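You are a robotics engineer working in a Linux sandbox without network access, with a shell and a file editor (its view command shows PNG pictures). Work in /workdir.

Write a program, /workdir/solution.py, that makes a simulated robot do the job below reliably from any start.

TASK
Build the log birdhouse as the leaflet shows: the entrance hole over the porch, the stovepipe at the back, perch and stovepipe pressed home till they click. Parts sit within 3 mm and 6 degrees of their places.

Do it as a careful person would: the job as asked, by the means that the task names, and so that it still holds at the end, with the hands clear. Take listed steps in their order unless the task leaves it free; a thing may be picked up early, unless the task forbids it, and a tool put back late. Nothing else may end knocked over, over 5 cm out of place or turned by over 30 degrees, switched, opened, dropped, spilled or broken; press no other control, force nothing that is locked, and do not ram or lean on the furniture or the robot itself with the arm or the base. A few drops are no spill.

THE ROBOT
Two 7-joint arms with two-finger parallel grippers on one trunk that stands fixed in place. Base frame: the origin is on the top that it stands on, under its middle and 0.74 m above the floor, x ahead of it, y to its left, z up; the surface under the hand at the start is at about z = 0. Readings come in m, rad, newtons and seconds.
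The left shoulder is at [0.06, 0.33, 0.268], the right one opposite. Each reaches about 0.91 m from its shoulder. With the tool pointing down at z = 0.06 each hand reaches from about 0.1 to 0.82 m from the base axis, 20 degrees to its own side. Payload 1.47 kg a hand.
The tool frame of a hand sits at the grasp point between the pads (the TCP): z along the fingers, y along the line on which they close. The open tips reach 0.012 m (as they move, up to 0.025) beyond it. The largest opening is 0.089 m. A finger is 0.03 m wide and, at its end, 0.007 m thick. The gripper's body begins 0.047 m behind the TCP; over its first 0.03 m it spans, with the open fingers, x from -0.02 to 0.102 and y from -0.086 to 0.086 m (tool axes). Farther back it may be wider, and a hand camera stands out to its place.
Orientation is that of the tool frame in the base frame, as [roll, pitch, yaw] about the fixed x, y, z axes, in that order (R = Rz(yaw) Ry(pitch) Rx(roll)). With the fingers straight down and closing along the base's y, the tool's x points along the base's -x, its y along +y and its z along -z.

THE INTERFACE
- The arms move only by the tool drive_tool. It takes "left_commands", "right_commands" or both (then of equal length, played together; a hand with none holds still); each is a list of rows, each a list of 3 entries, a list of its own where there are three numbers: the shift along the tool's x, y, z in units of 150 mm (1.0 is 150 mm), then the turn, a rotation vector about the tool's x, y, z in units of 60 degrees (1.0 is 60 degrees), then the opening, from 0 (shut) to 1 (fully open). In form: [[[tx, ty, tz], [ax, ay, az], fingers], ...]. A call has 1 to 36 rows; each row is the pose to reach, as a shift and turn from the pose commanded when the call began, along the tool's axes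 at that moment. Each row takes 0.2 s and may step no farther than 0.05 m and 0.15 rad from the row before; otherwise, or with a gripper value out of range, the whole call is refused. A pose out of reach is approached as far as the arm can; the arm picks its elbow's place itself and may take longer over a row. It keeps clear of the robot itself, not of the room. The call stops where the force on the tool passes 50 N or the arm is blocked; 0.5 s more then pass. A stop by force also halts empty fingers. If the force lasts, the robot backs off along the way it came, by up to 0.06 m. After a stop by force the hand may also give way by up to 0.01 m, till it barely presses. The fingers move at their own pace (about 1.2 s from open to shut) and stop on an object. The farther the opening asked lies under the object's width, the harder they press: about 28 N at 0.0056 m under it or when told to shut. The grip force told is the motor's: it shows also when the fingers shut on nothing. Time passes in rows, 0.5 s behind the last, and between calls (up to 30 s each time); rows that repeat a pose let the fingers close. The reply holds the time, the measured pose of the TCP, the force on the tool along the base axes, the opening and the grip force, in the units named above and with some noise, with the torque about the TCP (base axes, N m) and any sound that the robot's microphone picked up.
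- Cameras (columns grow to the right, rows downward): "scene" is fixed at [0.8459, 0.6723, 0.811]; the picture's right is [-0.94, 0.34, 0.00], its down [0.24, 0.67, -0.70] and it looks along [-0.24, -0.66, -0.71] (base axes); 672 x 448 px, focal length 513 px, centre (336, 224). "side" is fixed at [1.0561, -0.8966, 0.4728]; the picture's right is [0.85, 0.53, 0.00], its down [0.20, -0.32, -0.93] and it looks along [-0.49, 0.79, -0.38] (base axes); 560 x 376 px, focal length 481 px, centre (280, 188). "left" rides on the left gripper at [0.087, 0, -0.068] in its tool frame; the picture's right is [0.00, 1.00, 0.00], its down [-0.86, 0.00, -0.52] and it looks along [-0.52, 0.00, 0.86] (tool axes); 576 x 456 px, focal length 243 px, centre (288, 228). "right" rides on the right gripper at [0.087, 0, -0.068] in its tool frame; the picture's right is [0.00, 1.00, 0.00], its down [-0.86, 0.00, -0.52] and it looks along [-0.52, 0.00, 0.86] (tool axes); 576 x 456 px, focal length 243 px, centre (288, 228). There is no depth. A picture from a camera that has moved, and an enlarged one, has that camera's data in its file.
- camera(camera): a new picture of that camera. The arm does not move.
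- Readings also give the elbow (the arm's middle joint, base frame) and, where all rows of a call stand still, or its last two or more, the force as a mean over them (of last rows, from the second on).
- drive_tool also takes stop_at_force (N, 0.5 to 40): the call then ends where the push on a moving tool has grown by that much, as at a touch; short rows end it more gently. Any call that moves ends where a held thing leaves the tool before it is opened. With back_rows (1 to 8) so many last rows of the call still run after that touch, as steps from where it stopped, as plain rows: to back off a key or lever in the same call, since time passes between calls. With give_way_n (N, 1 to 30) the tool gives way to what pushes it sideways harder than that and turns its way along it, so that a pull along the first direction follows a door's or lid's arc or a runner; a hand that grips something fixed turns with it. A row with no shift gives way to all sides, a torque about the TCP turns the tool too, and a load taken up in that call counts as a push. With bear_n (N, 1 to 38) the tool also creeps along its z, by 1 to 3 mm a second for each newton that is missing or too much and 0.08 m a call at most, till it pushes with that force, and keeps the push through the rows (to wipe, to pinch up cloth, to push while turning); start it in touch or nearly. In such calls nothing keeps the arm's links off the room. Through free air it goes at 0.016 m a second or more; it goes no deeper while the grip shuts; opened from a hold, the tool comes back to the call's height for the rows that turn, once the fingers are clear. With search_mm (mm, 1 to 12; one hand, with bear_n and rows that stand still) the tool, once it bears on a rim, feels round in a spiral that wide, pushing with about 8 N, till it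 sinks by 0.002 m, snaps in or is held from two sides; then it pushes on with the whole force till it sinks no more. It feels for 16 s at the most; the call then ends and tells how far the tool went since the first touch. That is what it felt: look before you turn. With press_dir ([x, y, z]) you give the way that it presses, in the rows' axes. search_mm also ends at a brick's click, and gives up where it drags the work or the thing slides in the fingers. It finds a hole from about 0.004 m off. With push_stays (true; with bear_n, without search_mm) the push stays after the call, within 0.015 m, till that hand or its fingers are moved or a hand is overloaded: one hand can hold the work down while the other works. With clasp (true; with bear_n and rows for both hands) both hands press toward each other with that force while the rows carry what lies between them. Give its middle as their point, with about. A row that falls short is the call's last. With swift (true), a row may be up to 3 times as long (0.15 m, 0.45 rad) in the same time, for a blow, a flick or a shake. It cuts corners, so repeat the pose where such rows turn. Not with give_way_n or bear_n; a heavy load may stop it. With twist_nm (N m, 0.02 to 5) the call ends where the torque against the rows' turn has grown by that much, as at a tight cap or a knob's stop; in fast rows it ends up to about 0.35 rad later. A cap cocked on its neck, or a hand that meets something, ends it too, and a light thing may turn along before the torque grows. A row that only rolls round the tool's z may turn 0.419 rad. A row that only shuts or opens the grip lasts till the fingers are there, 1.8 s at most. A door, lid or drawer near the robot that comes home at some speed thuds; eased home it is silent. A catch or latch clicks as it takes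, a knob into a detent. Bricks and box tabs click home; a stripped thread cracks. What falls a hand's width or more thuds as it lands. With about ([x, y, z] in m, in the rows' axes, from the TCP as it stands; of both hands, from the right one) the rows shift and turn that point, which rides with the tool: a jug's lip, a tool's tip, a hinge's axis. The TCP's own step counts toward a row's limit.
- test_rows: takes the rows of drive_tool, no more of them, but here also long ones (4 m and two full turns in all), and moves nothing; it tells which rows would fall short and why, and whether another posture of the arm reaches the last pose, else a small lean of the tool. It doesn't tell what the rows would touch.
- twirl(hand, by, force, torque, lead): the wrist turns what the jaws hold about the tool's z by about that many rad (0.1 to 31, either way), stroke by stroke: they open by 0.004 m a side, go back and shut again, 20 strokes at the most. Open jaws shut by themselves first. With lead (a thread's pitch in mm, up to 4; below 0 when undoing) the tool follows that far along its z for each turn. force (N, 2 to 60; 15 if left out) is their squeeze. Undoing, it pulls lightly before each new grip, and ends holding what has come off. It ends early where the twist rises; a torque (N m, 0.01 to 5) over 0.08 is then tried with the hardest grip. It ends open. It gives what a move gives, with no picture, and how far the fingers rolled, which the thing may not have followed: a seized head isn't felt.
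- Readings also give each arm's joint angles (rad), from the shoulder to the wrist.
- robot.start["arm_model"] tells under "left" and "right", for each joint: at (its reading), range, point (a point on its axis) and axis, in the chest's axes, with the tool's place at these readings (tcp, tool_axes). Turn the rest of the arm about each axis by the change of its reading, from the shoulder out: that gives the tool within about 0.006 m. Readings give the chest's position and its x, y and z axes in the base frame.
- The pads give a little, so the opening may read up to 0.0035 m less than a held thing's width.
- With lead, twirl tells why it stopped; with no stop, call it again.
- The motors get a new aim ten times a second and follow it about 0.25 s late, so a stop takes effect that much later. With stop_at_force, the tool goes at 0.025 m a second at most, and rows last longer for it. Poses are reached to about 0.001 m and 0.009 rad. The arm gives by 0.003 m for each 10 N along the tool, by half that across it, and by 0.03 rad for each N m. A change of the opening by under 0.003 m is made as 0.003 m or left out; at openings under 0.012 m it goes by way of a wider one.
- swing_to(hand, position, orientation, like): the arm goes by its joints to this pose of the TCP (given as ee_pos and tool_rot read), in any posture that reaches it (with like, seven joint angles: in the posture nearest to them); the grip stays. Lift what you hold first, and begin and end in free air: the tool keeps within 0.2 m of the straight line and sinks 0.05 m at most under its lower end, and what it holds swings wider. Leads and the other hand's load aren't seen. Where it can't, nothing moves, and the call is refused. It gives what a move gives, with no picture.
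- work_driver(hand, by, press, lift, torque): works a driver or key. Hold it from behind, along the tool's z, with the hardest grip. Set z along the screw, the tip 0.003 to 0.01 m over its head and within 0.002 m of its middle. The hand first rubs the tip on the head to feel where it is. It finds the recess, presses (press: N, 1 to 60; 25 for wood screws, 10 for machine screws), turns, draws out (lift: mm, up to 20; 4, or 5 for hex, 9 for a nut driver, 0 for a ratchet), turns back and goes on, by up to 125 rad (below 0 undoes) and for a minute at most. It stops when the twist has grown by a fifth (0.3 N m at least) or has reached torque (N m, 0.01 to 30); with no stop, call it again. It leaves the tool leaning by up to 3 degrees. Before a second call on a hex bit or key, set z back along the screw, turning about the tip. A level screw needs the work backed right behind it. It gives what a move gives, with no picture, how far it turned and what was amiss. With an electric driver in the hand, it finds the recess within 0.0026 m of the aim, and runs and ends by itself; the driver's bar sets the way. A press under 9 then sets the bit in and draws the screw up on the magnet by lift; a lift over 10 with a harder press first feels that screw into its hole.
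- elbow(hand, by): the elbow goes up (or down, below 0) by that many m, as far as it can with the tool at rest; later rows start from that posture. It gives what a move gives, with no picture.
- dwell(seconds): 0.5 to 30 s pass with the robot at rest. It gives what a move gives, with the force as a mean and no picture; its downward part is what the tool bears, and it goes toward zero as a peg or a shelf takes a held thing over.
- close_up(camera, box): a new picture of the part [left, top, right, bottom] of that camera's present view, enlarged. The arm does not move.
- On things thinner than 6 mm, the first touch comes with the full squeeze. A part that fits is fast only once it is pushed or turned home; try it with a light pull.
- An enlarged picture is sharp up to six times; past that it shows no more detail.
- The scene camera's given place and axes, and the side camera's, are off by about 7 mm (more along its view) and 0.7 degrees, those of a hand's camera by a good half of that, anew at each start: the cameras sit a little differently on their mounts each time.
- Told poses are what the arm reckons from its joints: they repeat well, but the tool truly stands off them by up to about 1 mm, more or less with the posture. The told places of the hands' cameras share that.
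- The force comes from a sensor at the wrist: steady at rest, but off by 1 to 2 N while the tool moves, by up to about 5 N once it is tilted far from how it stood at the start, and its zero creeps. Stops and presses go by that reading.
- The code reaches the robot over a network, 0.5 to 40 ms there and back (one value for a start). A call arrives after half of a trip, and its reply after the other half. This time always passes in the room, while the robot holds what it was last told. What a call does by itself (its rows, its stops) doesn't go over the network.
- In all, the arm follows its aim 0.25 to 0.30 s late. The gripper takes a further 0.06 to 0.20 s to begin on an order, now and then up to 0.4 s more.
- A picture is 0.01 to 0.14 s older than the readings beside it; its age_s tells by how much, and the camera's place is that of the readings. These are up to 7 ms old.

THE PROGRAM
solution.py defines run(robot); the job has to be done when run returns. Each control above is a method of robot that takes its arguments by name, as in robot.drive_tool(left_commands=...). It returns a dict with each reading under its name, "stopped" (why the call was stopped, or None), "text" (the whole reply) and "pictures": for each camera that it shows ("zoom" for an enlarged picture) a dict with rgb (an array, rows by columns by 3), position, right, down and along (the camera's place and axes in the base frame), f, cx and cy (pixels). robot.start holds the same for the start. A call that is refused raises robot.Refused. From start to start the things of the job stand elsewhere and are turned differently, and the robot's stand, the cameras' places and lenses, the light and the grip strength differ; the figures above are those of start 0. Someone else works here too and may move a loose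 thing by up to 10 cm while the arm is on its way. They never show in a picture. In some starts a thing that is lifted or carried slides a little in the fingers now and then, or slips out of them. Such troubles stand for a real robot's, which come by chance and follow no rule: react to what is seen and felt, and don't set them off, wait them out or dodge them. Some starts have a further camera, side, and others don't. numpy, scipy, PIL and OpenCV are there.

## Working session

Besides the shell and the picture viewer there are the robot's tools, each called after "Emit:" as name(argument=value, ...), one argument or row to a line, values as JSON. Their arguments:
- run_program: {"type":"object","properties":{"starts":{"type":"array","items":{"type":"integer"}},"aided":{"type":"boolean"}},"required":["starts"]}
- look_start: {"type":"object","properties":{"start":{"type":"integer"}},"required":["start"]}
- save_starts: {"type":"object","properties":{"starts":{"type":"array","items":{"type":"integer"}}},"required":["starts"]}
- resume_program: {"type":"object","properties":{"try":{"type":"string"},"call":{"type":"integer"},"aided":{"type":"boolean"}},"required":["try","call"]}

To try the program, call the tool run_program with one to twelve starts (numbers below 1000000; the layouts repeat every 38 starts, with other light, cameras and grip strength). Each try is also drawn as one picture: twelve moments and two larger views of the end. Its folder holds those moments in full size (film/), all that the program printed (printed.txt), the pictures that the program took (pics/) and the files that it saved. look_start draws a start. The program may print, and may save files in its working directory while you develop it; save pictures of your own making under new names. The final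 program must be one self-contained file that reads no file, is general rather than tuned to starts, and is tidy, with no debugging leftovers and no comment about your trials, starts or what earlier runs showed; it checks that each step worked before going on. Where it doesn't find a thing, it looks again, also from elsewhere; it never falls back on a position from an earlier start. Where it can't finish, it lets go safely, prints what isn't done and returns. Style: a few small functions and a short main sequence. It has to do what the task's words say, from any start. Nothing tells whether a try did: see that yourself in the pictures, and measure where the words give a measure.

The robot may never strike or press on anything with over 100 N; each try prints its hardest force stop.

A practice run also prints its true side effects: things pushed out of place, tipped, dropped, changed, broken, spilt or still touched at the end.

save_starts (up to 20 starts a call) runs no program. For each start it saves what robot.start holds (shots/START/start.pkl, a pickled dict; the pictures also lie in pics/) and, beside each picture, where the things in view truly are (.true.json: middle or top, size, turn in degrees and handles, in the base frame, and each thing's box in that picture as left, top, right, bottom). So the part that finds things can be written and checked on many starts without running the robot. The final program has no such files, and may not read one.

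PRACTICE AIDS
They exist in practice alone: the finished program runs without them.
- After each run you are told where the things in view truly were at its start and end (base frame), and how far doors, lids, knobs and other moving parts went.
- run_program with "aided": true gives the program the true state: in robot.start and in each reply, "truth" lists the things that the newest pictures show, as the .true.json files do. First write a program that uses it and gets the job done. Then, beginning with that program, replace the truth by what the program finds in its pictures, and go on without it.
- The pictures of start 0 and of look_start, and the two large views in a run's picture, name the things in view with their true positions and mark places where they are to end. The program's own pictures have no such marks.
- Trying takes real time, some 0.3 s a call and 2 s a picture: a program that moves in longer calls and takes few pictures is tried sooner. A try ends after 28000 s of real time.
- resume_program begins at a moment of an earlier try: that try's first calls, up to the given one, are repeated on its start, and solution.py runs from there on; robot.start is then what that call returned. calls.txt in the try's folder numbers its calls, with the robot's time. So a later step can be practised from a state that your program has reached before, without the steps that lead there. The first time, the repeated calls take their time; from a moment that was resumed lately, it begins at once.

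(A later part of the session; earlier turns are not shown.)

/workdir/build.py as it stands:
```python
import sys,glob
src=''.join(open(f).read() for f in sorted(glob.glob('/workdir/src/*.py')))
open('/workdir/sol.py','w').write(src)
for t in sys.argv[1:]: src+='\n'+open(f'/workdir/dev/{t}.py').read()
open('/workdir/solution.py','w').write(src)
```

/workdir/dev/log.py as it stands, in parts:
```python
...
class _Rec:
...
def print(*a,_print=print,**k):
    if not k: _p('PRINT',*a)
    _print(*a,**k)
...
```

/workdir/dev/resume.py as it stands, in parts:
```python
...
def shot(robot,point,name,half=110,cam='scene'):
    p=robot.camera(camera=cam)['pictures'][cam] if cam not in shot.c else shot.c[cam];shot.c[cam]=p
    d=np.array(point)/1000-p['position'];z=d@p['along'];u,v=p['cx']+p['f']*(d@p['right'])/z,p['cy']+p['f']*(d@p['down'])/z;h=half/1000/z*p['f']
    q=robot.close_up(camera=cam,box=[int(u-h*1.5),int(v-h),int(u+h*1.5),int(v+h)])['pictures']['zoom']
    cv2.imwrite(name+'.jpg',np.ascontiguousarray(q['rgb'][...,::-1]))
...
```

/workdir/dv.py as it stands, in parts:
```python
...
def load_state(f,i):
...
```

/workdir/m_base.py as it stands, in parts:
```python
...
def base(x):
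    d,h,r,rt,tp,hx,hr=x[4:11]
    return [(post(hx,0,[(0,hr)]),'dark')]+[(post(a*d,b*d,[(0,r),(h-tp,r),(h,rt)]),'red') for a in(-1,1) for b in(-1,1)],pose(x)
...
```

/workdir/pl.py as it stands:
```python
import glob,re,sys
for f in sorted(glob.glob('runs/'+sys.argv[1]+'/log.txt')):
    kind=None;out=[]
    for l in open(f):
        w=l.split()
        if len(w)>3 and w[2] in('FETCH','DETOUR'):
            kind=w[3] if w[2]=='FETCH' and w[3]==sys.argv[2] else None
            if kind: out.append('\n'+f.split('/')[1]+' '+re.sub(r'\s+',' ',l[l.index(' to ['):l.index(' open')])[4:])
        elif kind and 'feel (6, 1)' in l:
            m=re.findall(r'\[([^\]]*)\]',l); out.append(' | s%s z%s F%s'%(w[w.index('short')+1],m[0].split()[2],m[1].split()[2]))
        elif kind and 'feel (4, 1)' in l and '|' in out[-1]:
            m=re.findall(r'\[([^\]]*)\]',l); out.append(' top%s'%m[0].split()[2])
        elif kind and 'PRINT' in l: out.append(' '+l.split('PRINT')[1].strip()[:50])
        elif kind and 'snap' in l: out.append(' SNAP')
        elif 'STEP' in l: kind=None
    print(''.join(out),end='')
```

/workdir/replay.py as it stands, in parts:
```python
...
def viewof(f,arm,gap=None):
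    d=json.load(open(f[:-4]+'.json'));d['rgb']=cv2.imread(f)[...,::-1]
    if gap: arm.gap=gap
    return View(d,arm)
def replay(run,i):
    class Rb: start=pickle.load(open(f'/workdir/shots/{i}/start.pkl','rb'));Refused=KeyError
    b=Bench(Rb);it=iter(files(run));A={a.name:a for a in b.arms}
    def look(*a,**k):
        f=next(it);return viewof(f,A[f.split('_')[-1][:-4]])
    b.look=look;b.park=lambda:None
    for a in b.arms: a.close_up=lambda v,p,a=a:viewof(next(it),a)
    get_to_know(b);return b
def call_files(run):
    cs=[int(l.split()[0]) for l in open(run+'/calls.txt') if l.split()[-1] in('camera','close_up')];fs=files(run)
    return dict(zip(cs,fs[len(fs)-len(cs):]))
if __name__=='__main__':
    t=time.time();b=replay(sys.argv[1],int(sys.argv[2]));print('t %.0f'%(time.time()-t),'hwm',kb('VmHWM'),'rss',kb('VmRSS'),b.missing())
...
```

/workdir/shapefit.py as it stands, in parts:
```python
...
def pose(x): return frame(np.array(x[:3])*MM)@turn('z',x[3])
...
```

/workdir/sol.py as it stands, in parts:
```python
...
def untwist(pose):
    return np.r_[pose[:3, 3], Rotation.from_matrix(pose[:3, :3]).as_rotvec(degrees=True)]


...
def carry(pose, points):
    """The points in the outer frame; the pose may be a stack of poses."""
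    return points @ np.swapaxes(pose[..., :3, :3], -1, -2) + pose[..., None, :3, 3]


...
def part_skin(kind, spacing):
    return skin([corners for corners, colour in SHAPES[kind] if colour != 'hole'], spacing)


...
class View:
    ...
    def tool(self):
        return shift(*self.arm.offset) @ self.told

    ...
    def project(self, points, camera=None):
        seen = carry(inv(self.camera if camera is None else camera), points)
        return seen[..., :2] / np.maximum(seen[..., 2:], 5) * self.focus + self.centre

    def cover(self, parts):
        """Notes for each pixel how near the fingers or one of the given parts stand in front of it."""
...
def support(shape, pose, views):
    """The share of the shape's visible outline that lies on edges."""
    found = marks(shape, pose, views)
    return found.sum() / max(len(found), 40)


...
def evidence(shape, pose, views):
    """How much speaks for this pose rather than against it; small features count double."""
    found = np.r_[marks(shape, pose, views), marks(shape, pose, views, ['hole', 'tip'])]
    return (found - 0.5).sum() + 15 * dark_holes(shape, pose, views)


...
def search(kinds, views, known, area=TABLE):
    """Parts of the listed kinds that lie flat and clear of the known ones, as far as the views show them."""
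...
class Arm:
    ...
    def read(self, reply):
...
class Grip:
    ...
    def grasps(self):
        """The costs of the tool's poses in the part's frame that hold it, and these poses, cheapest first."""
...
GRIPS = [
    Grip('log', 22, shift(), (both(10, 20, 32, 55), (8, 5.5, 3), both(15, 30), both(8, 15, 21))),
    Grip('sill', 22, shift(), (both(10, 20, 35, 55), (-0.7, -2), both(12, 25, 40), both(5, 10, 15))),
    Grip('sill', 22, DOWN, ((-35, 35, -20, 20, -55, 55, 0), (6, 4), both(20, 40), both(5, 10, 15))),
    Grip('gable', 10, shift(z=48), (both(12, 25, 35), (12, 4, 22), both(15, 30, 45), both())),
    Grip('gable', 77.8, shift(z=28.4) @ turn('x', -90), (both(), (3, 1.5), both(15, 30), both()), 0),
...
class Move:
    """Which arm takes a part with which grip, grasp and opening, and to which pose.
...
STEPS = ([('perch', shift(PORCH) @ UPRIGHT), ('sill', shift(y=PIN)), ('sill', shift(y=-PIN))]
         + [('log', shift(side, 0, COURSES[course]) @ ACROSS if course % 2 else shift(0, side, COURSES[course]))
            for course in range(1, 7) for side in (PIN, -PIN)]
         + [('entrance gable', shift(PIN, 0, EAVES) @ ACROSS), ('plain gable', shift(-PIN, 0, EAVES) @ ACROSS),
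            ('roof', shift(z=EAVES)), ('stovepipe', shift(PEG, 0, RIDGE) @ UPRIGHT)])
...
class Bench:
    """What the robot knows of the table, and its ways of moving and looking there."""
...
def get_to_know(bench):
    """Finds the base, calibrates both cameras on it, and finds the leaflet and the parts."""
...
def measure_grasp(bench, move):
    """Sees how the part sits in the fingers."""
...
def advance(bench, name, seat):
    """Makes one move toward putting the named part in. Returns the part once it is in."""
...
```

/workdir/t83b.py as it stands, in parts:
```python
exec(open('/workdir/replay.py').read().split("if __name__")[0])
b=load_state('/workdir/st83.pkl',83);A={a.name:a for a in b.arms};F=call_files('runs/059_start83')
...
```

Emit:
run_program(
  starts=[94,95,96,97,98,99,100,101],
)

```text
start 94: the program ran to its end; ended at 1181 s after 799 calls; force stops 0; side effects: none; picture: runs/062_start94/film.png
truly, at the start (base frame, m): split sill log middle [0.692, -0.116, 0.014], turned 74.0 degrees; split sill log middle [0.634, -0.05, 0.014], turned 90.0 degrees; notched log middle [0.729, -0.314, 0.011], turned -87.0 degrees; notched log middle [0.689, -0.511, 0.018], turned 63.0 degrees; notched log middle [0.616, -0.25, 0.02], turned 90.0 degrees; notched log middle [0.616, -0.42, 0.02], turned 90.0 degrees; notched log middle [0.554, -0.225, 0.02], turned 82.0 degrees; notched log middle [0.562, -0.42, 0.02], turned 90.0 degrees; notched log middle [0.508, -0.25, 0.02], turned 90.0 degrees; notched log middle [0.522, -0.457, 0.02], turned -93.0 degrees; notched log middle [0.454, -0.25, 0.02], turned 90.0 degrees; notched log middle [0.454, -0.42, 0.02], turned 90.0 degrees; notched log middle [0.4, -0.25, 0.02],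 turned 90.0 degrees; notched log middle [0.4, -0.42, 0.02], turned 90.0 degrees; entrance gable middle [0.465, 0.085, 0.049], turned -180.0 degrees; plain gable middle [0.461, 0.197, 0.049], turned -135.0 degrees
truly, at the end (base frame, m): split sill log middle [0.465, -0.002, 0.026], turned 0.0 degrees; split sill log middle [0.465, -0.098, 0.026], turned 180.0 degrees; notched log middle [0.464, -0.098, 0.086], turned 0.0 degrees; notched log middle [0.465, -0.002, 0.086], turned 180.0 degrees; notched log middle [0.514, -0.05, 0.054], turned -90.0 degrees; notched log middle [0.514, -0.05, 0.075], turned -90.0 degrees; notched log middle [0.513, -0.049, 0.032], turned -90.0 degrees; notched log middle [0.465, -0.098, 0.065], turned 180.0 degrees; notched log middle [0.465, -0.098, 0.043], turned 0.0 degrees; notched log middle [0.418, -0.05, 0.075], turned 90.0 degrees; notched log middle [0.465, -0.002, 0.043], turned 0.0 degrees; notched log middle [0.465, -0.002, 0.065], turned 180.0 degrees; notched log middle [0.418, -0.05, 0.032], turned 90.0 degrees; notched log middle [0.417, -0.05, 0.054], turned -90.0 degrees; entrance gable middle [0.513, -0.05, 0.126], turned 90.0 degrees; plain gable middle [0.417, -0.05, 0.126], turned 90.0 degrees
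perch: the perch did not find its place
perch: the perch has slipped too far in the fingers
log: the log is not where it was
log: the log is not where it was

start 95: the program ran to its end; ended at 1092 s after 688 calls; force stops 0; side effects: none; picture: runs/062_start95/film.png
truly, at the start (base frame, m): split sill log middle [0.686, 0.0, 0.014], turned 90.0 degrees; split sill log middle [0.634, -0.029, 0.014], turned 91.0 degrees; notched log middle [0.67, -0.2, 0.02], turned 90.0 degrees; notched log middle [0.696, -0.459, 0.019], turned -80.0 degrees; notched log middle [0.616, -0.2, 0.02], turned 90.0 degrees; notched log middle [0.616, -0.37, 0.02], turned 90.0 degrees; notched log middle [0.562, -0.2, 0.02], turned 90.0 degrees; notched log middle [0.562, -0.37, 0.02], turned 90.0 degrees; notched log middle [0.508, -0.2, 0.02], turned 90.0 degrees; notched log middle [0.508, -0.37, 0.02], turned 90.0 degrees; notched log middle [0.454, -0.2, 0.02], turned 90.0 degrees; notched log middle [0.455, -0.439, 0.02], turned -74.0 degrees; notched log middle [0.4, -0.2, 0.02], turned 90.0 degrees; notched log middle [0.391, -0.312, 0.02], turned 13.0 degrees; entrance gable middle [0.465, 0.135, 0.049], turned -180.0 degrees; plain gable middle [0.649, 0.391, 0.049], turned 99.0 degrees
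truly, at the end (base frame, m): split sill log middle [0.466, -0.049, 0.026], turned -180.0 degrees; split sill log middle [0.465, 0.048, 0.026], turned 0.0 degrees; notched log middle [0.466, -0.048, 0.043], turned 0.0 degrees; notched log middle [0.417, 0.0, 0.075], turned -90.0 degrees; notched log middle [0.466, 0.048, 0.043], turned 0.0 degrees; notched log middle [0.466, -0.049, 0.065], turned -180.0 degrees; notched log middle [0.514, -0.001, 0.032], turned -90.0 degrees; notched log middle [0.466, 0.048, 0.065], turned -180.0 degrees; notched log middle [0.465, 0.048, 0.086], turned 0.0 degrees; notched log middle [0.418, -0.001, 0.054], turned -90.0 degrees; notched log middle [0.465, -0.049, 0.086], turned 180.0 degrees; notched log middle [0.513, 0.0, 0.075], turned 90.0 degrees; notched log middle [0.417, 0.0, 0.032], turned 90.0 degrees; notched log middle [0.513, 0.0, 0.054], turned 90.0 degrees; entrance gable middle [0.513, 0.0, 0.126], turned 90.0 degrees; plain gable middle [0.417, -0.001, 0.126], turned -90.0 degrees
log: the right arm was stopped (stopped in row 3 (right hand): the held thing left the tool; the commanded pose is now the measured one)
log: the fingers cannot get at the log
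log: the right arm was stopped (stopped (right hand): the held thing left the tool; the commanded pose is now the measured one)

start 96: the program ran to its end; ended at 1411 s after 917 calls; force stops 0; side effects: none; picture: runs/062_start96/film.png
truly, at the start (base frame, m): split sill log middle [0.686, -0.05, 0.014], turned 90.0 degrees; split sill log middle [0.634, -0.05, 0.014], turned 90.0 degrees; notched log middle [0.708, -0.23, 0.019], turned 66.0 degrees; notched log middle [0.695, -0.502, 0.019], turned -80.0 degrees; notched log middle [0.616, -0.25, 0.02], turned 90.0 degrees; notched log middle [0.616, -0.42, 0.02], turned 90.0 degrees; notched log middle [0.562, -0.25, 0.02], turned 90.0 degrees; notched log middle [0.562, -0.42, 0.02], turned 90.0 degrees; notched log middle [0.508, -0.25, 0.02], turned 90.0 degrees; notched log middle [0.508, -0.42, 0.02], turned 90.0 degrees; notched log middle [0.454, -0.25, 0.02], turned 90.0 degrees; notched log middle [0.454, -0.42, 0.02], turned 90.0 degrees; notched log middle [0.319, -0.247, 0.011], turned -74.0 degrees; notched log middle [0.4, -0.42, 0.02], turned 90.0 degrees; entrance gable middle [0.587, 0.097, 0.049], turned 174.0 degrees; plain gable middle [0.465, 0.145, 0.049], turned 180.0 degrees
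truly, at the end (base frame, m): split sill log middle [0.465, -0.097, 0.026], turned 0.0 degrees; split sill log middle [0.465, -0.001, 0.026], turned -180.0 degrees; notched log middle [0.464, -0.002, 0.086], turned 180.0 degrees; notched log middle [0.465, -0.098, 0.086], turned 0.0 degrees; notched log middle [0.512, -0.049, 0.054], turned -90.0 degrees; notched log middle [0.417, -0.049, 0.075], turned -89.0 degrees; notched log middle [0.465, -0.097, 0.043], turned 0.0 degrees; notched log middle [0.513, -0.049, 0.075], turned -90.0 degrees; notched log middle [0.465, -0.001, 0.043], turned -1.0 degrees; notched log middle [0.465, -0.097, 0.065], turned -180.0 degrees; notched log middle [0.513, -0.049, 0.032], turned -90.0 degrees; notched log middle [0.464, -0.001, 0.065], turned 180.0 degrees; notched log middle [0.417, -0.049, 0.032], turned -90.0 degrees; notched log middle [0.417, -0.049, 0.054], turned -90.0 degrees; entrance gable middle [0.513, -0.049, 0.126], turned 89.0 degrees; plain gable middle [0.417, -0.048, 0.126], turned 90.0 degrees
perch: the perch is not where it was
log: the log is not where it was
log: the log did not go all the way down
log: the log is not where it was
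log: the log is not in its place

start 97: the program ran to its end; ended at 862 s after 624 calls; force stops 0; side effects: none; picture: runs/062_start97/film.png
truly, at the start (base frame, m): split sill log middle [0.689, -0.015, 0.014], turned -78.0 degrees; split sill log middle [0.634, -0.05, 0.014], turned 90.0 degrees; notched log middle [0.69, -0.216, 0.02], turned 115.0 degrees; notched log middle [0.67, -0.42, 0.02], turned 90.0 degrees; notched log middle [0.616, -0.25, 0.02], turned 90.0 degrees; notched log middle [0.616, -0.42, 0.02], turned 90.0 degrees; notched log middle [0.562, -0.25, 0.02], turned 90.0 degrees; notched log middle [0.562, -0.42, 0.02], turned 90.0 degrees; notched log middle [0.508, -0.25, 0.02], turned 90.0 degrees; notched log middle [0.508, -0.42, 0.02], turned 90.0 degrees; notched log middle [0.454, -0.25, 0.02], turned 90.0 degrees; notched log middle [0.454, -0.42, 0.02], turned 90.0 degrees; notched log middle [0.334, -0.228, 0.011], turned -90.0 degrees; notched log middle [0.4, -0.42, 0.02], turned 90.0 degrees; entrance gable middle [0.418, 0.082, 0.049], turned 164.0 degrees; plain gable middle [0.465, 0.145, 0.049], turned -180.0 degrees
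truly, at the end (base frame, m): split sill log middle [0.465, -0.002, 0.026], turned 180.0 degrees; split sill log middle [0.465, -0.098, 0.026], turned -180.0 degrees; notched log middle [0.417, -0.05, 0.054], turned -90.0 degrees; notched log middle [0.465, -0.098, 0.086], turned 0.0 degrees; notched log middle [0.514, -0.05, 0.054], turned -90.0 degrees; notched log middle [0.465, -0.002, 0.086], turned -180.0 degrees; notched log middle [0.466, -0.098, 0.043], turned 0.0 degrees; notched log middle [0.513, -0.05, 0.075], turned -90.0 degrees; notched log middle [0.513, -0.05, 0.032], turned -90.0 degrees; notched log middle [0.465, -0.099, 0.065], turned -180.0 degrees; notched log middle [0.465, -0.002, 0.043], turned 0.0 degrees; notched log middle [0.465, -0.001, 0.065], turned 180.0 degrees; notched log middle [0.417, -0.051, 0.032], turned -90.0 degrees; notched log middle [0.418, -0.05, 0.075], turned -90.0 degrees; entrance gable middle [0.513, -0.05, 0.126], turned 90.0 degrees; plain gable middle [0.417, -0.049, 0.126], turned 89.0 degrees
log: the right arm was stopped (stopped (right hand): the held thing left the tool; the commanded pose is now the measured one)
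log: the right arm was stopped (stopped (right hand): the held thing left the tool; the commanded pose is now the measured one)

start 98: the program ran to its end; ended at 1146 s after 795 calls; force stops 0; side effects: none; picture: runs/062_start98/film.png
truly, at the start (base frame, m): split sill log middle [0.697, 0.065, 0.014], turned 96.0 degrees; split sill log middle [0.634, -0.05, 0.014], turned 90.0 degrees; notched log middle [0.662, -0.248, 0.02], turned 87.0 degrees; notched log middle [0.723, -0.318, 0.011], turned 91.0 degrees; notched log middle [0.616, -0.25, 0.02], turned 90.0 degrees; notched log middle [0.616, -0.42, 0.02], turned 90.0 degrees; notched log middle [0.562, -0.25, 0.02], turned 90.0 degrees; notched log middle [0.562, -0.42, 0.02], turned 90.0 degrees; notched log middle [0.508, -0.25, 0.02], turned 90.0 degrees; notched log middle [0.508, -0.42, 0.02], turned 90.0 degrees; notched log middle [0.454, -0.25, 0.02], turned 90.0 degrees; notched log middle [0.454, -0.42, 0.02], turned 90.0 degrees; notched log middle [0.366, -0.251, 0.02], turned 115.0 degrees; notched log middle [0.4, -0.42, 0.02], turned 90.0 degrees; entrance gable middle [0.454, 0.083, 0.049], turned 179.0 degrees; plain gable middle [0.465, 0.145, 0.049], turned -180.0 degrees
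truly, at the end (base frame, m): split sill log middle [0.466, -0.098, 0.026], turned 0.0 degrees; split sill log middle [0.465, -0.001, 0.026], turned 0.0 degrees; notched log middle [0.417, -0.049, 0.054], turned -89.0 degrees; notched log middle [0.465, -0.097, 0.086], turned 0.0 degrees; notched log middle [0.513, -0.05, 0.054], turned 90.0 degrees; notched log middle [0.465, -0.002, 0.086], turned -179.0 degrees; notched log middle [0.465, -0.001, 0.043], turned 1.0 degrees; notched log middle [0.513, -0.049, 0.075], turned -90.0 degrees; notched log middle [0.513, -0.049, 0.032], turned -90.0 degrees; notched log middle [0.466, -0.098, 0.065], turned -180.0 degrees; notched log middle [0.417, -0.05, 0.032], turned 90.0 degrees; notched log middle [0.465, -0.002, 0.065], turned -180.0 degrees; notched log middle [0.465, -0.097, 0.043], turned -180.0 degrees; notched log middle [0.417, -0.049, 0.075], turned -90.0 degrees; entrance gable middle [0.513, -0.05, 0.126], turned 90.0 degrees; plain gable middle [0.417, -0.049, 0.126], turned 90.0 degrees
perch: the perch did not find its place

start 99: the program ran to its end; ended at 1007 s after 707 calls; force stops 0; side effects: none; picture: runs/062_start99/film.png
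truly, at the start (base frame, m): split sill log middle [0.715, -0.016, 0.012], turned 100.0 degrees; split sill log middle [0.634, -0.05, 0.014], turned 90.0 degrees; notched log middle [0.67, -0.25, 0.02], turned 90.0 degrees; notched log middle [0.73, -0.48, 0.011], turned -105.0 degrees; notched log middle [0.616, -0.25, 0.02], turned 90.0 degrees; notched log middle [0.616, -0.42, 0.02], turned 90.0 degrees; notched log middle [0.562, -0.25, 0.02], turned 90.0 degrees; notched log middle [0.562, -0.42, 0.02], turned 90.0 degrees; notched log middle [0.508, -0.25, 0.02], turned 90.0 degrees; notched log middle [0.508, -0.42, 0.02], turned 90.0 degrees; notched log middle [0.454, -0.25, 0.02], turned 90.0 degrees; notched log middle [0.454, -0.42, 0.02], turned 90.0 degrees; notched log middle [0.4, -0.25, 0.02], turned 90.0 degrees; notched log middle [0.4, -0.42, 0.02], turned 90.0 degrees; entrance gable middle [0.562, 0.1, 0.049], turned -1.0 degrees; plain gable middle [0.4, 0.124, 0.049], turned 26.0 degrees
truly, at the end (base frame, m): split sill log middle [0.465, -0.098, 0.026], turned 0.0 degrees; split sill log middle [0.466, -0.002, 0.026], turned 0.0 degrees; notched log middle [0.417, -0.05, 0.054], turned -90.0 degrees; notched log middle [0.465, -0.099, 0.086], turned 180.0 degrees; notched log middle [0.513, -0.051, 0.054], turned -90.0 degrees; notched log middle [0.465, -0.002, 0.086], turned -180.0 degrees; notched log middle [0.465, -0.098, 0.043], turned -1.0 degrees; notched log middle [0.513, -0.051, 0.075], turned -90.0 degrees; notched log middle [0.513, -0.051, 0.032], turned -91.0 degrees; notched log middle [0.465, -0.098, 0.065], turned 180.0 degrees; notched log middle [0.465, -0.002, 0.043], turned -1.0 degrees; notched log middle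 [0.465, -0.002, 0.065], turned 180.0 degrees; notched log middle [0.417, -0.05, 0.032], turned 89.0 degrees; notched log middle [0.417, -0.051, 0.075], turned -90.0 degrees; entrance gable middle [0.514, -0.05, 0.126], turned -90.0 degrees; plain gable middle [0.417, -0.049, 0.126], turned -90.0 degrees
sill: the left arm was stopped (stopped in row 6 (left hand): the held thing left the tool; the commanded pose is now the measured one)
log: the log is not where it was

start 100: the program ran to its end; ended at 858 s after 611 calls; force stops 0; side effects: none; picture: runs/062_start100/film.png
truly, at the start (base frame, m): split sill log middle [0.686, 0.0, 0.014], turned 90.0 degrees; split sill log middle [0.634, 0.0, 0.014], turned 90.0 degrees; notched log middle [0.67, -0.2, 0.02], turned 90.0 degrees; notched log middle [0.67, -0.37, 0.02], turned 90.0 degrees; notched log middle [0.616, -0.2, 0.02], turned 90.0 degrees; notched log middle [0.616, -0.37, 0.02], turned 90.0 degrees; notched log middle [0.562, -0.2, 0.02], turned 90.0 degrees; notched log middle [0.562, -0.37, 0.02], turned 90.0 degrees; notched log middle [0.508, -0.2, 0.02], turned 90.0 degrees; notched log middle [0.508, -0.37, 0.02], turned 90.0 degrees; notched log middle [0.454, -0.2, 0.02], turned 90.0 degrees; notched log middle [0.454, -0.37, 0.02], turned 90.0 degrees; notched log middle [0.4, -0.2, 0.02], turned 90.0 degrees; notched log middle [0.375, -0.46, 0.018], turned 124.0 degrees; entrance gable middle [0.391, 0.216, 0.049], turned -70.0 degrees; plain gable middle [0.525, 0.243, 0.049], turned 20.0 degrees
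truly, at the end (base frame, m): split sill log middle [0.465, 0.048, 0.026], turned -180.0 degrees; split sill log middle [0.466, -0.048, 0.026], turned -180.0 degrees; notched log middle [0.417, 0.0, 0.054], turned 90.0 degrees; notched log middle [0.465, 0.049, 0.086], turned 180.0 degrees; notched log middle [0.514, 0.0, 0.054], turned 90.0 degrees; notched log middle [0.418, 0.0, 0.075], turned -91.0 degrees; notched log middle [0.466, -0.048, 0.043], turned 0.0 degrees; notched log middle [0.514, 0.0, 0.075], turned -90.0 degrees; notched log middle [0.513, 0.0, 0.032], turned -90.0 degrees; notched log middle [0.465, -0.048, 0.065], turned 179.0 degrees; notched log middle [0.465, 0.048, 0.043], turned 0.0 degrees; notched log middle [0.466, 0.048, 0.065], turned 180.0 degrees; notched log middle [0.417, 0.0, 0.032], turned 90.0 degrees; notched log middle [0.465, -0.048, 0.086], turned 179.0 degrees; entrance gable middle [0.514, 0.0, 0.126], turned -90.0 degrees; plain gable middle [0.417, 0.001, 0.126], turned -90.0 degrees
sill: the sill is not where it was

start 101: the program ran to its end; ended at 804 s after 605 calls; force stops 0; side effects: none; picture: runs/062_start101/film.png
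truly, at the start (base frame, m): split sill log middle [0.686, -0.05, 0.014], turned 90.0 degrees; split sill log middle [0.634, -0.05, 0.014], turned 90.0 degrees; notched log middle [0.67, -0.25, 0.02], turned 90.0 degrees; notched log middle [0.67, -0.42, 0.02], turned 90.0 degrees; notched log middle [0.616, -0.25, 0.02], turned 90.0 degrees; notched log middle [0.616, -0.42, 0.02], turned 90.0 degrees; notched log middle [0.562, -0.25, 0.02], turned 90.0 degrees; notched log middle [0.562, -0.42, 0.02], turned 90.0 degrees; notched log middle [0.508, -0.25, 0.02], turned 90.0 degrees; notched log middle [0.508, -0.42, 0.02], turned 90.0 degrees; notched log middle [0.454, -0.25, 0.02], turned 90.0 degrees; notched log middle [0.454, -0.42, 0.02], turned 90.0 degrees; notched log middle [0.368, -0.255, 0.02], turned 87.0 degrees; notched log middle [0.369, -0.418, 0.02], turned -59.0 degrees; entrance gable middle [0.465, 0.085, 0.049], turned -180.0 degrees; plain gable middle [0.465, 0.145, 0.049], turned -180.0 degrees
truly, at the end (base frame, m): split sill log middle [0.465, -0.003, 0.026], turned 0.0 degrees; split sill log middle [0.465, -0.099, 0.026], turned 0.0 degrees; notched log middle [0.417, -0.051, 0.054], turned -90.0 degrees; notched log middle [0.464, -0.098, 0.086], turned 180.0 degrees; notched log middle [0.512, -0.051, 0.054], turned -90.0 degrees; notched log middle [0.464, -0.002, 0.086], turned 180.0 degrees; notched log middle [0.464, -0.003, 0.043], turned 0.0 degrees; notched log middle [0.513, -0.051, 0.075], turned -90.0 degrees; notched log middle [0.513, -0.05, 0.032], turned -90.0 degrees; notched log middle [0.465, -0.099, 0.065], turned 180.0 degrees; notched log middle [0.417, -0.051, 0.032], turned 90.0 degrees; notched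 log middle [0.464, -0.003, 0.065], turned -180.0 degrees; notched log middle [0.465, -0.099, 0.043], turned 0.0 degrees; notched log middle [0.417, -0.05, 0.075], turned 90.0 degrees; entrance gable middle [0.513, -0.05, 0.126], turned 90.0 degrees; plain gable middle [0.417, -0.05, 0.126], turned 90.0 degrees
```

View /workdir/v/ends.png

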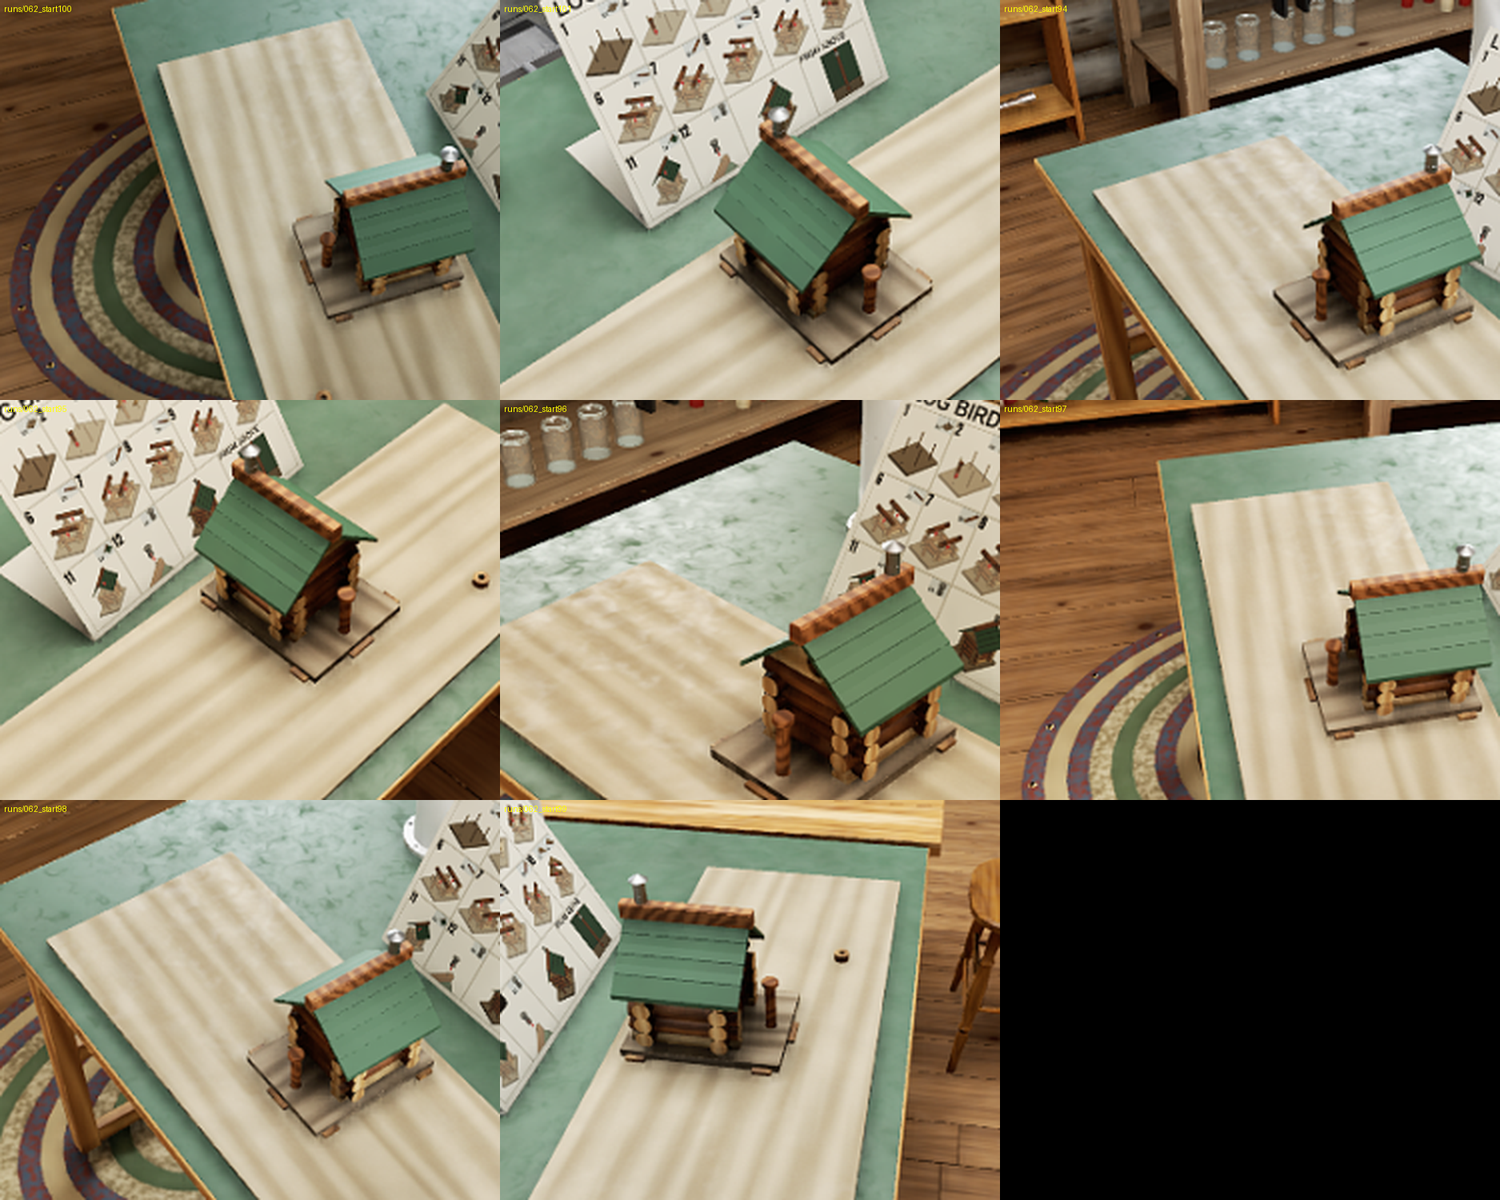

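```bash
cd /workdir && cat > crop.py <<'EOF'
exec(open('/workdir/replay.py').read().split("if __name__")[0])
rows=[]
for spec in sys.argv[1:]:
    run,cs=spec.split(':');F=call_files('runs/'+run);ims=[]
    for c in map(int,cs.split(',')):
        im=cv2.imread(F[c]);im=cv2.resize(im[60:400,168:408],(300,425),interpolation=cv2.INTER_CUBIC);cv2.putText(im,run[-2:]+' '+str(c),(5,22),0,.7,(255,0,255),2);ims.append(im)
    rows.append(np.hstack(ims))
w=max(r.shape[1] for r in rows)
cv2.imwrite('v/a.png',np.vstack([np.pad(r,((0,0),(0,w-r.shape[1]),(0,0))) for r in rows]))
EOF
python3 crop.py 062_start94:82,88,93,188,227,250 062_start98:90,96,101,196,229,235
```

```text
(no output)
```

View /workdir/v/a.png

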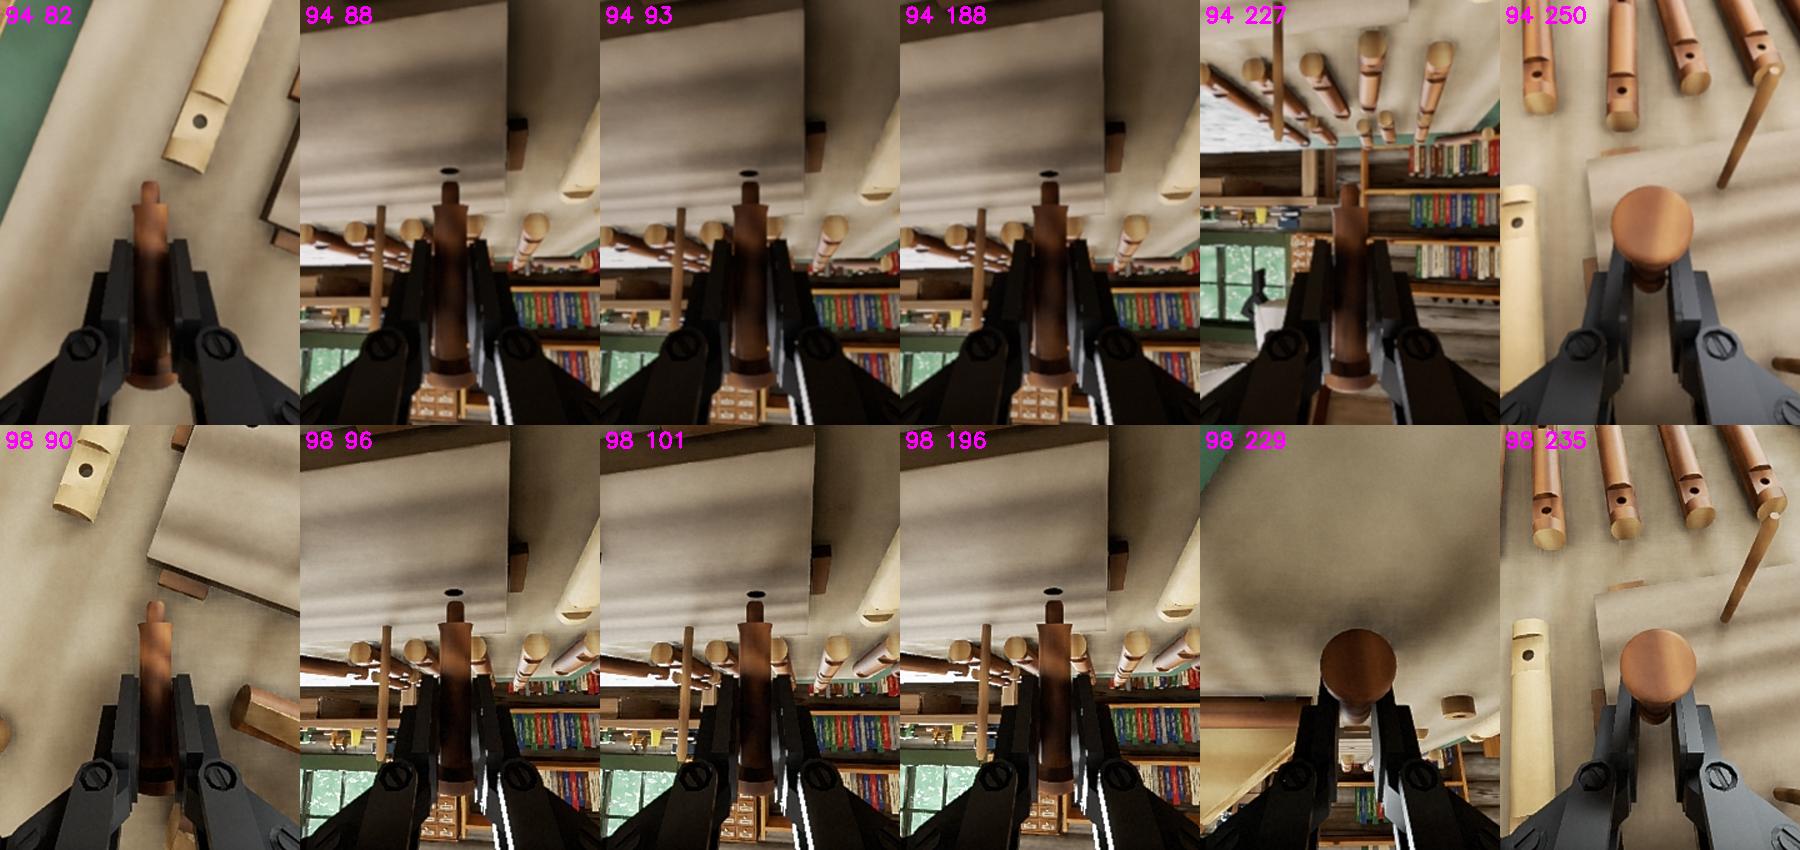

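```bash
cd /workdir && sed -n 89,104p runs/062_start94/calls.txt | tr '\n' ';'; echo; python3 pl.py '05*' perch | cut -c1-230; cat > dev/x12.py <<'EOF'
PROBES=PROBES[:5]
def run(robot):
    R=_Rec(robot);b=Bench(R);get_to_know(b);_S['bench']=b
    pickle.dump(dict(base=b.base.pose,fixed=[(p.kind,p.pose) for p in b.fixed],parts=[(p.kind,p.pose,p.placed) for p in b.parts],working=b.working and b.working.name,arms={x.name:(x.lens,x.offset,x.board_colour,x.aim,x.opening,x.gap) for x in b.arms}),open('state.pkl','wb'))
    try:
        for _ in range(3):
            if advance(b,'perch',b.base.pose@STEPS[0][1]): break
    except Trouble as e:
        print(e);m=b.handling;a=m.arm;pickle.dump((m.grasp,m.goal,m.seat,a.name,a.tool,a.joints),open('move.pkl','wb'))
        _p(a.reply['text'][:1500])
        for cam in('scene','side'):
            try: shot(R,a.tool[:3,3],cam,130,cam)
            except Exception as e: _p(cam,e)
EOF
python3 build.py log resume x12
```

```text
89 152.3 s drive_tool;90 153.3 s drive_tool;91 156.3 s drive_tool;92 157.5 s drive_tool;93 157.5 s camera;94 158.9 s drive_tool;95 159.9 s drive_tool;96 162.6 s drive_tool;97 163.8 s drive_tool;98 163.8 s camera;99 165.2 s drive_tool;100 166.2 s drive_tool;101 168.9 s drive_tool;102 170.1 s drive_tool;103 170.1 s camera;104 171.5 s drive_tool;

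051_start20 [566. -51. 20.] tilt 32/55 G [33. 0. 20.9] | s0.0 z0.1 F0.8 top5.3 SNAP
051_start21 [564.5 -50.8 20. ] tilt 24/65 G [28.8 -4.1 23.2] | s0.0 z0.4 F-1.6 top5.1 SNAP
051_start22 [564.7 -50.5 20. ] tilt 32/55 G [49. -0. 20.9] | s0.0 z1.2 F1.3 top6.1 SNAP
051_start23 [565.3 -51. 20.1] tilt 42/45 G [45. -0. 20.] | s9.7 z9.6 F1.6 | s0.0 z0.5 F1.4 top6. SNAP
051_start24 [566.2 0.2 20.1] tilt 32/55 G [33. 0. 20.9] | s0.0 z0.4 F0.2 top4.6 SNAP
051_start25 [565. -50.2 19.9] tilt 32/55 G [49. -0. 20.9] | s9.8 z9.7 F1.2 | s0.0 z0.3 F1.2 top5.3 SNAP
052_start58 [564.6 -49.9 20. ] tilt 32/55 G [33. 0. 20.9] | s0.0 z0.3 F1.4 top5.2 SNAP
052_start59 [564.6 -49.6 20. ] tilt 24/65 G [44.8 -4.1 23.2] | s6.5 z6.5 F-2.4 | s8.6 z8.6 F-1.7 | s0.0 z0.5 F-2.3 top4.5 SNAP
052_start60 [564.7 -50.6 20. ] tilt 32/55 G [41. -0. 20.9] | s0.0 z0.5 F1.5 top5.7 SNAP
052_start61 [563.8 -50.7 19.9] tilt 42/45 G [45. -0. 20.] | s0.0 z0.8 F-0.3 top3.2 SNAP
052_start62 [565.3 -1.4 20. ] tilt 32/55 G [33. 0. 20.9] | s0.0 z0.3 F1.5 top5.3 SNAP
052_start63 [566.7 -49. 20. ] tilt 32/55 G [49. -0. 20.9] | s9.0 z9. F0. | s8.9 z8.9 F0.2 | s8.7 z8.6 F0.3 | s0.0 z0.2 F-0.4 top4.5 SNAP
053_start76 [564.1 -48.6 19.9] tilt 22/65 G [36.8 0. 21.1] | s0.0 z-0.2 F1.3 top4.5 SNAP
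053_start77 [564.6 -49.8 19.9] tilt 22/65 G [28.8 0. 23.6] | s0.0 z0.2 F1.6 top3.9 SNAP
053_start78 [564.3 -51.5 20. ] tilt 12/75 G [40.8 0. 20.5] | s0.0 z0.8 F1.9 top4.6 SNAP
053_start79 [565.1 51. 20. ] tilt 32/55 G [41. -0. 20.9] | s0.0 z-0.2 F0.1 top4.7 SNAP
053_start80 [564.9 -48.9 19.8] tilt 42/45 G [45. -0. 20.] | s0.0 z0.1 F1.2 top3.8 SNAP
053_start81 [564.4 49.6 20. ] tilt 42/45 G [53. -0. 20.] | s8.5 z8.4 F1.1 | s0.0 z0.3 F0.8 top5.2 SNAP
056_start28 [563.7 -48.6 19.9] tilt 12/75 G [32.8 0. 20.5] | s6.6 z6.5 F-1.5 | s8.7 z8.7 F-0.4 | s0.0 z0.7 F-1.4 top12.9 SNAP
```

Emit:
run_program(
  starts=[94],
)

```text
start 94: the program ran to its end; ended at 174 s after 108 calls; force stops 0; side effects: none; picture: runs/063_start94/film.png
truly, at the start (base frame, m): split sill log middle [0.692, -0.116, 0.014], turned 74.0 degrees; split sill log middle [0.634, -0.05, 0.014], turned 90.0 degrees; notched log middle [0.729, -0.314, 0.011], turned -87.0 degrees; notched log middle [0.689, -0.511, 0.018], turned 63.0 degrees; notched log middle [0.616, -0.25, 0.02], turned 90.0 degrees; notched log middle [0.616, -0.42, 0.02], turned 90.0 degrees; notched log middle [0.554, -0.225, 0.02], turned 82.0 degrees; notched log middle [0.562, -0.42, 0.02], turned 90.0 degrees; notched log middle [0.508, -0.25, 0.02], turned 90.0 degrees; notched log middle [0.522, -0.457, 0.02], turned -93.0 degrees; notched log middle [0.454, -0.25, 0.02], turned 90.0 degrees; notched log middle [0.454, -0.42, 0.02], turned 90.0 degrees; notched log middle [0.4, -0.25, 0.02], turned 90.0 degrees; notched log middle [0.4, -0.42, 0.02], turned 90.0 degrees; entrance gable middle [0.465, 0.085, 0.049], turned -180.0 degrees; plain gable middle [0.461, 0.197, 0.049], turned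 -135.0 degrees
truly, at the end (base frame, m): split sill log middle [0.692, -0.116, 0.014], turned 74.0 degrees; split sill log middle [0.634, -0.05, 0.014], turned 90.0 degrees; notched log middle [0.729, -0.314, 0.011], turned -87.0 degrees; notched log middle [0.689, -0.511, 0.018], turned 63.0 degrees; notched log middle [0.616, -0.25, 0.02], turned 90.0 degrees; notched log middle [0.616, -0.42, 0.02], turned 90.0 degrees; notched log middle [0.554, -0.225, 0.02], turned 82.0 degrees; notched log middle [0.562, -0.42, 0.02], turned 90.0 degrees; notched log middle [0.508, -0.25, 0.02], turned 90.0 degrees; notched log middle [0.522, -0.457, 0.02], turned -94.0 degrees; notched log middle [0.454, -0.25, 0.02], turned 90.0 degrees; notched log middle [0.454, -0.42, 0.02], turned 90.0 degrees; notched log middle [0.4, -0.25, 0.02], turned 90.0 degrees; notched log middle [0.4, -0.42, 0.02], turned 90.0 degrees; entrance gable middle [0.465, 0.085, 0.049], turned 180.0 degrees; plain gable middle [0.461, 0.197, 0.049], turned -135.0 degrees
```

```bash
cd /workdir && python3 build.py; D=$(ls -d runs/06*start94 | tail -1); echo $D; ls $D | head -30 | tr '\n' ' '; cut -c1-200 $D/log.txt | head -70
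```

```text
runs/063_start94
calls.txt d0075_refine.jpg d0077_refine.jpg d0082_hand.jpg d0086_hand.jpg d0088_hand.jpg d0093_hand.jpg d0098_hand.jpg d0103_hand.jpg film film.png log.txt pics printed.txt solution.py state.pkl   69   91s FOUND; missing [] [('lo', 523, -456, 20, 0), ('lo', 402, -420, 20, 0), ('lo', 563, -419, 20, 0), ('lo', 617, -419, 20, 0), ('lo', 617, -249, 20, 0), ('lo', 456, -419, 20, 0), ('lo', 402, -2
  69   91s FETCH perch left w14 cost 2.5 at [643.1  44.6  15.8] to [566.3 -49.8  20. ] tilt 32/55 G [41.  -0.  20.9] open 24 real 130
  75  132s  refine perch sup 0.97 [-0.5 -0.1  0.   0.  -0.   0.2] z 15.8 roll 0
  77  133s  refine perch sup 0.93 [-0.3  0.3  0.   0.   0.   0.1] z 15.8 roll -0
  78  135s  feel (6,) short 0.0 [0.3 0.1 0.2] F [ 0.3 -0.3  0.1]
  79  137s  feel (4, 1) short 0.0 [ 0.2 -1.   0.2] F [ 0.2 -0.3  0.1]
  82  140s  inhand None gap 14.7 sup 0.92 slip [ 0.2 -0.  -0.1  0.   0.   0. ] vs goal [   8.    59.4  105.9 -110.9   30.4 -106.5]
  82  140s  fetched None gap 14.7 q3 -0.15
  86  147s   bed [0.3 0.4] 180 0.94
  86  147s  inhand None gap 14.7 sup 0.79 slip [ 0.4  0.1 -3.3  0.  -0.7  0. ] vs goal [85.2  0.8 -3.1 -0.3 -0.4 -0.3]
  88  148s   bed [-0.   0.5] 150 0.80
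  88  148s  inhand None gap 14.7 sup 0.74 slip [ 0.1  0.   0.   0.  -0.1  0. ] vs goal [14.  -0.9  0.3  0.2 -0.3  0.2]
  91  153s  feel (6, 1) short 9.5 [ 1.  -0.1  9.4] F [0.2 0.  0.7]
  93  154s   bed [0.1 0.5] 148 0.84
  93  154s  inhand None gap 14.7 sup 0.81 slip [-0.   0.   0.   0.  -0.1  0. ] vs goal [13.5 -1.  -0.2 -0.3  0.1  0.1]
  96  159s  feel (6, 1) short 8.9 [0.4 0.  8.9] F [ 0.1 -0.2 -0.1]
  98  160s   bed [-0.1  0.6] 148 0.86
  98  160s  inhand None gap 14.7 sup 0.89 slip [-0.   0.   0.   0.  -0.1  0. ] vs goal [13.9 -0.4 -0.  -0.2 -0.   0. ]
 101  165s  feel (6, 1) short 9.4 [ 0.2 -0.9  9.3] F [0.2 0.  0.5]
 103  166s   bed [0.1 0.6] 148 0.85
 103  166s  inhand None gap 14.7 sup 0.91 slip [-0. -0.  0.  0. -0.  0.] vs goal [14.1 -0.6  1.1 -0.2 -0.1  0.1]
 106  172s  feel (6, 1) short 0.0 [ 0.2 -0.8  0.8] F [-0.9  0.1  3. ]
```

Emit:
save_starts(
  starts=[98],
)

```text
shots/98: start.pkl, pics/000_scene.true.json, pics/000_right.true.json, pics/000_left.true.json, pics/000_side.true.json
```

```bash
cd /workdir && python3 replay.py runs/062_start98 98 | grep -E "^t |perch"; cp /tmp/replay.pkl st98.pkl; cat > t94.py <<'EOF'
exec(open('/workdir/replay.py').read().split("if __name__")[0])
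G=next(g for g in GRIPS if g.kind=='perch')
def trial(st,i,run,cs):
    b=load_state(st,i);a=b.arms[0];F=call_files(run);part=next(p for p in b.parts if p.kind=='perch')
    v=viewof(F[cs[0]],a,14.7);v.cover([])
    cand=[g for g in G.grasps[1] if abs(g[1,3])<.1]
    g=max(cand,key=lambda g:evidence(part.shape,v.tool@inv(g),[v]));print(run,'G',g[:3,3])
    m=Move(0,a,part,G,g,24);a.opening=0;g0=g
    for c in cs:
        v=viewof(F[c],a,14.7);a.picture=lambda:v;before=m.grasp
        measure_grasp(b,m)
        pts=part_skin('perch',9);d=norm(v.project(carry(v.tool@inv(before),pts))-v.project(carry(part.pose,pts)),axis=1)
        print(c,'sup %.2f'%support(part.shape,part.pose,[v]),'ev %.0f'%evidence(part.shape,part.pose,[v]),'ev0 %.0f'%evidence(part.shape,v.tool@inv(g0),[v]),'total slip',untwist(g0@inv(m.grasp)),'px %.1f'%d.max())
trial('runs/063_start94/state.pkl',94,'runs/062_start94',[82,86,88,93,98,103,108,113,118,188])
trial('st98.pkl',98,'runs/062_start98',[90,94,96,101,106,111,116,196])
EOF
python3 t94.py; python3 - <<'EOF'
import glob,re,numpy as np,collections
S=collections.defaultdict(list)
for f in sorted(glob.glob('/workdir/runs/0[45]*/log.txt')):
    kind=None;first=False
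    for l in open(f):
        w=l.split()
        if len(w)>3 and w[2].startswith(('FETCH','DETOUR')): kind=w[3];first=True
        elif kind and 'inhand None' in l:
            s=np.array(re.search(r'slip \[([^\]]*)\]',l).group(1).split(),float)
            if not first: S[kind].append((s,f.split('/')[3],w[0]))
            first=False
for k,v in S.items():
    big=[(r,c,s.tolist()) for s,r,c in v if np.abs(s[:3]).max()>1.5]
    print(k,len(v),len(big))
    if k in('perch','stovepipe'):
        for x in big: print('   ',x)
EOF
```

```text
t 83 hwm 286 rss 265 []
perch [574.69  57.12  15.77] 110
runs/062_start94 G [40.96 -0.   20.9 ]
82 sup 0.96 ev 19 ev0 20 total slip [ 0.05  0.06 -0.15  0.    0.09  0.02] px 0.3
86 sup 0.83 ev 14 ev0 11 total slip [0.61 0.02 2.19 0.   5.08 0.05] px 4.0
88 sup 0.85 ev 15 ev0 8 total slip [0.56 0.08 2.15 0.   5.08 0.07] px 0.2
93 sup 0.95 ev 19 ev0 11 total slip [-0.45  0.1  -3.21  0.    6.45  0.11] px 9.1
98 sup 0.96 ev 19 ev0 8 total slip [-0.46  0.11 -3.34  0.01  6.55  0.15] px 0.3
103 sup 0.95 ev 19 ev0 8 total slip [-0.41  0.07 -3.46  0.01  6.62  0.19] px 0.2
108 sup 0.95 ev 19 ev0 6 total slip [-0.38  0.04 -3.57  0.01  6.67  0.24] px 0.1
113 sup 0.93 ev 18 ev0 6 total slip [-0.36  0.01 -3.67  0.01  6.7   0.28] px 0.1
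118 sup 0.95 ev 19 ev0 7 total slip [-0.33 -0.02 -3.74  0.02  6.71  0.33] px 0.1
188 sup 0.91 ev 17 ev0 9 total slip [-0.36 -0.04 -3.8   0.02  6.73  0.38] px 0.1
sill 339 12
perch 145 6
    ('042_start17', '87', [-2.1, 0.0, -3.2, 0.0, -4.8, -0.0])
    ('045_start43', '133', [-1.2, 0.1, -7.0, 0.0, -10.9, -0.0])
    ('045_start43', '140', [2.5, -0.0, 6.3, 0.0, 11.3, -0.0])
    ('052_start63', '107', [0.6, 0.1, 2.1, -0.0, 4.5, -0.0])
    ('052_start63', '119', [-0.2, -0.1, -4.4, -0.0, -5.4, 0.1])
    ('053_start81', '189', [-3.7, 0.1, 0.1, 0.0, 0.2, -0.0])
log 1194 37
gable 196 15
roof 78 2
stovepipe 100 0Traceback (most recent call last):
  File "/workdir/t94.py", line 15, in <module>
    trial('st98.pkl',98,'runs/062_start98',[90,94,96,101,106,111,116,196])
    ~~~~~^^^^^^^^^^^^^^^^^^^^^^^^^^^^^^^^^^^^^^^^^^^^^^^^^^^^^^^^^^^^^^^^^
  File "/workdir/t94.py", line 4, in trial
    b=load_state(st,i);a=b.arms[0];F=call_files(run);part=next(p for p in b.parts if p.kind=='perch')
  File "<string>", line 44, in load_state
  File "<string>", line 44, in Rb
FileNotFoundError: [Errno 2] No such file or directory: '/workdir/shots/22/start.pkl'
```

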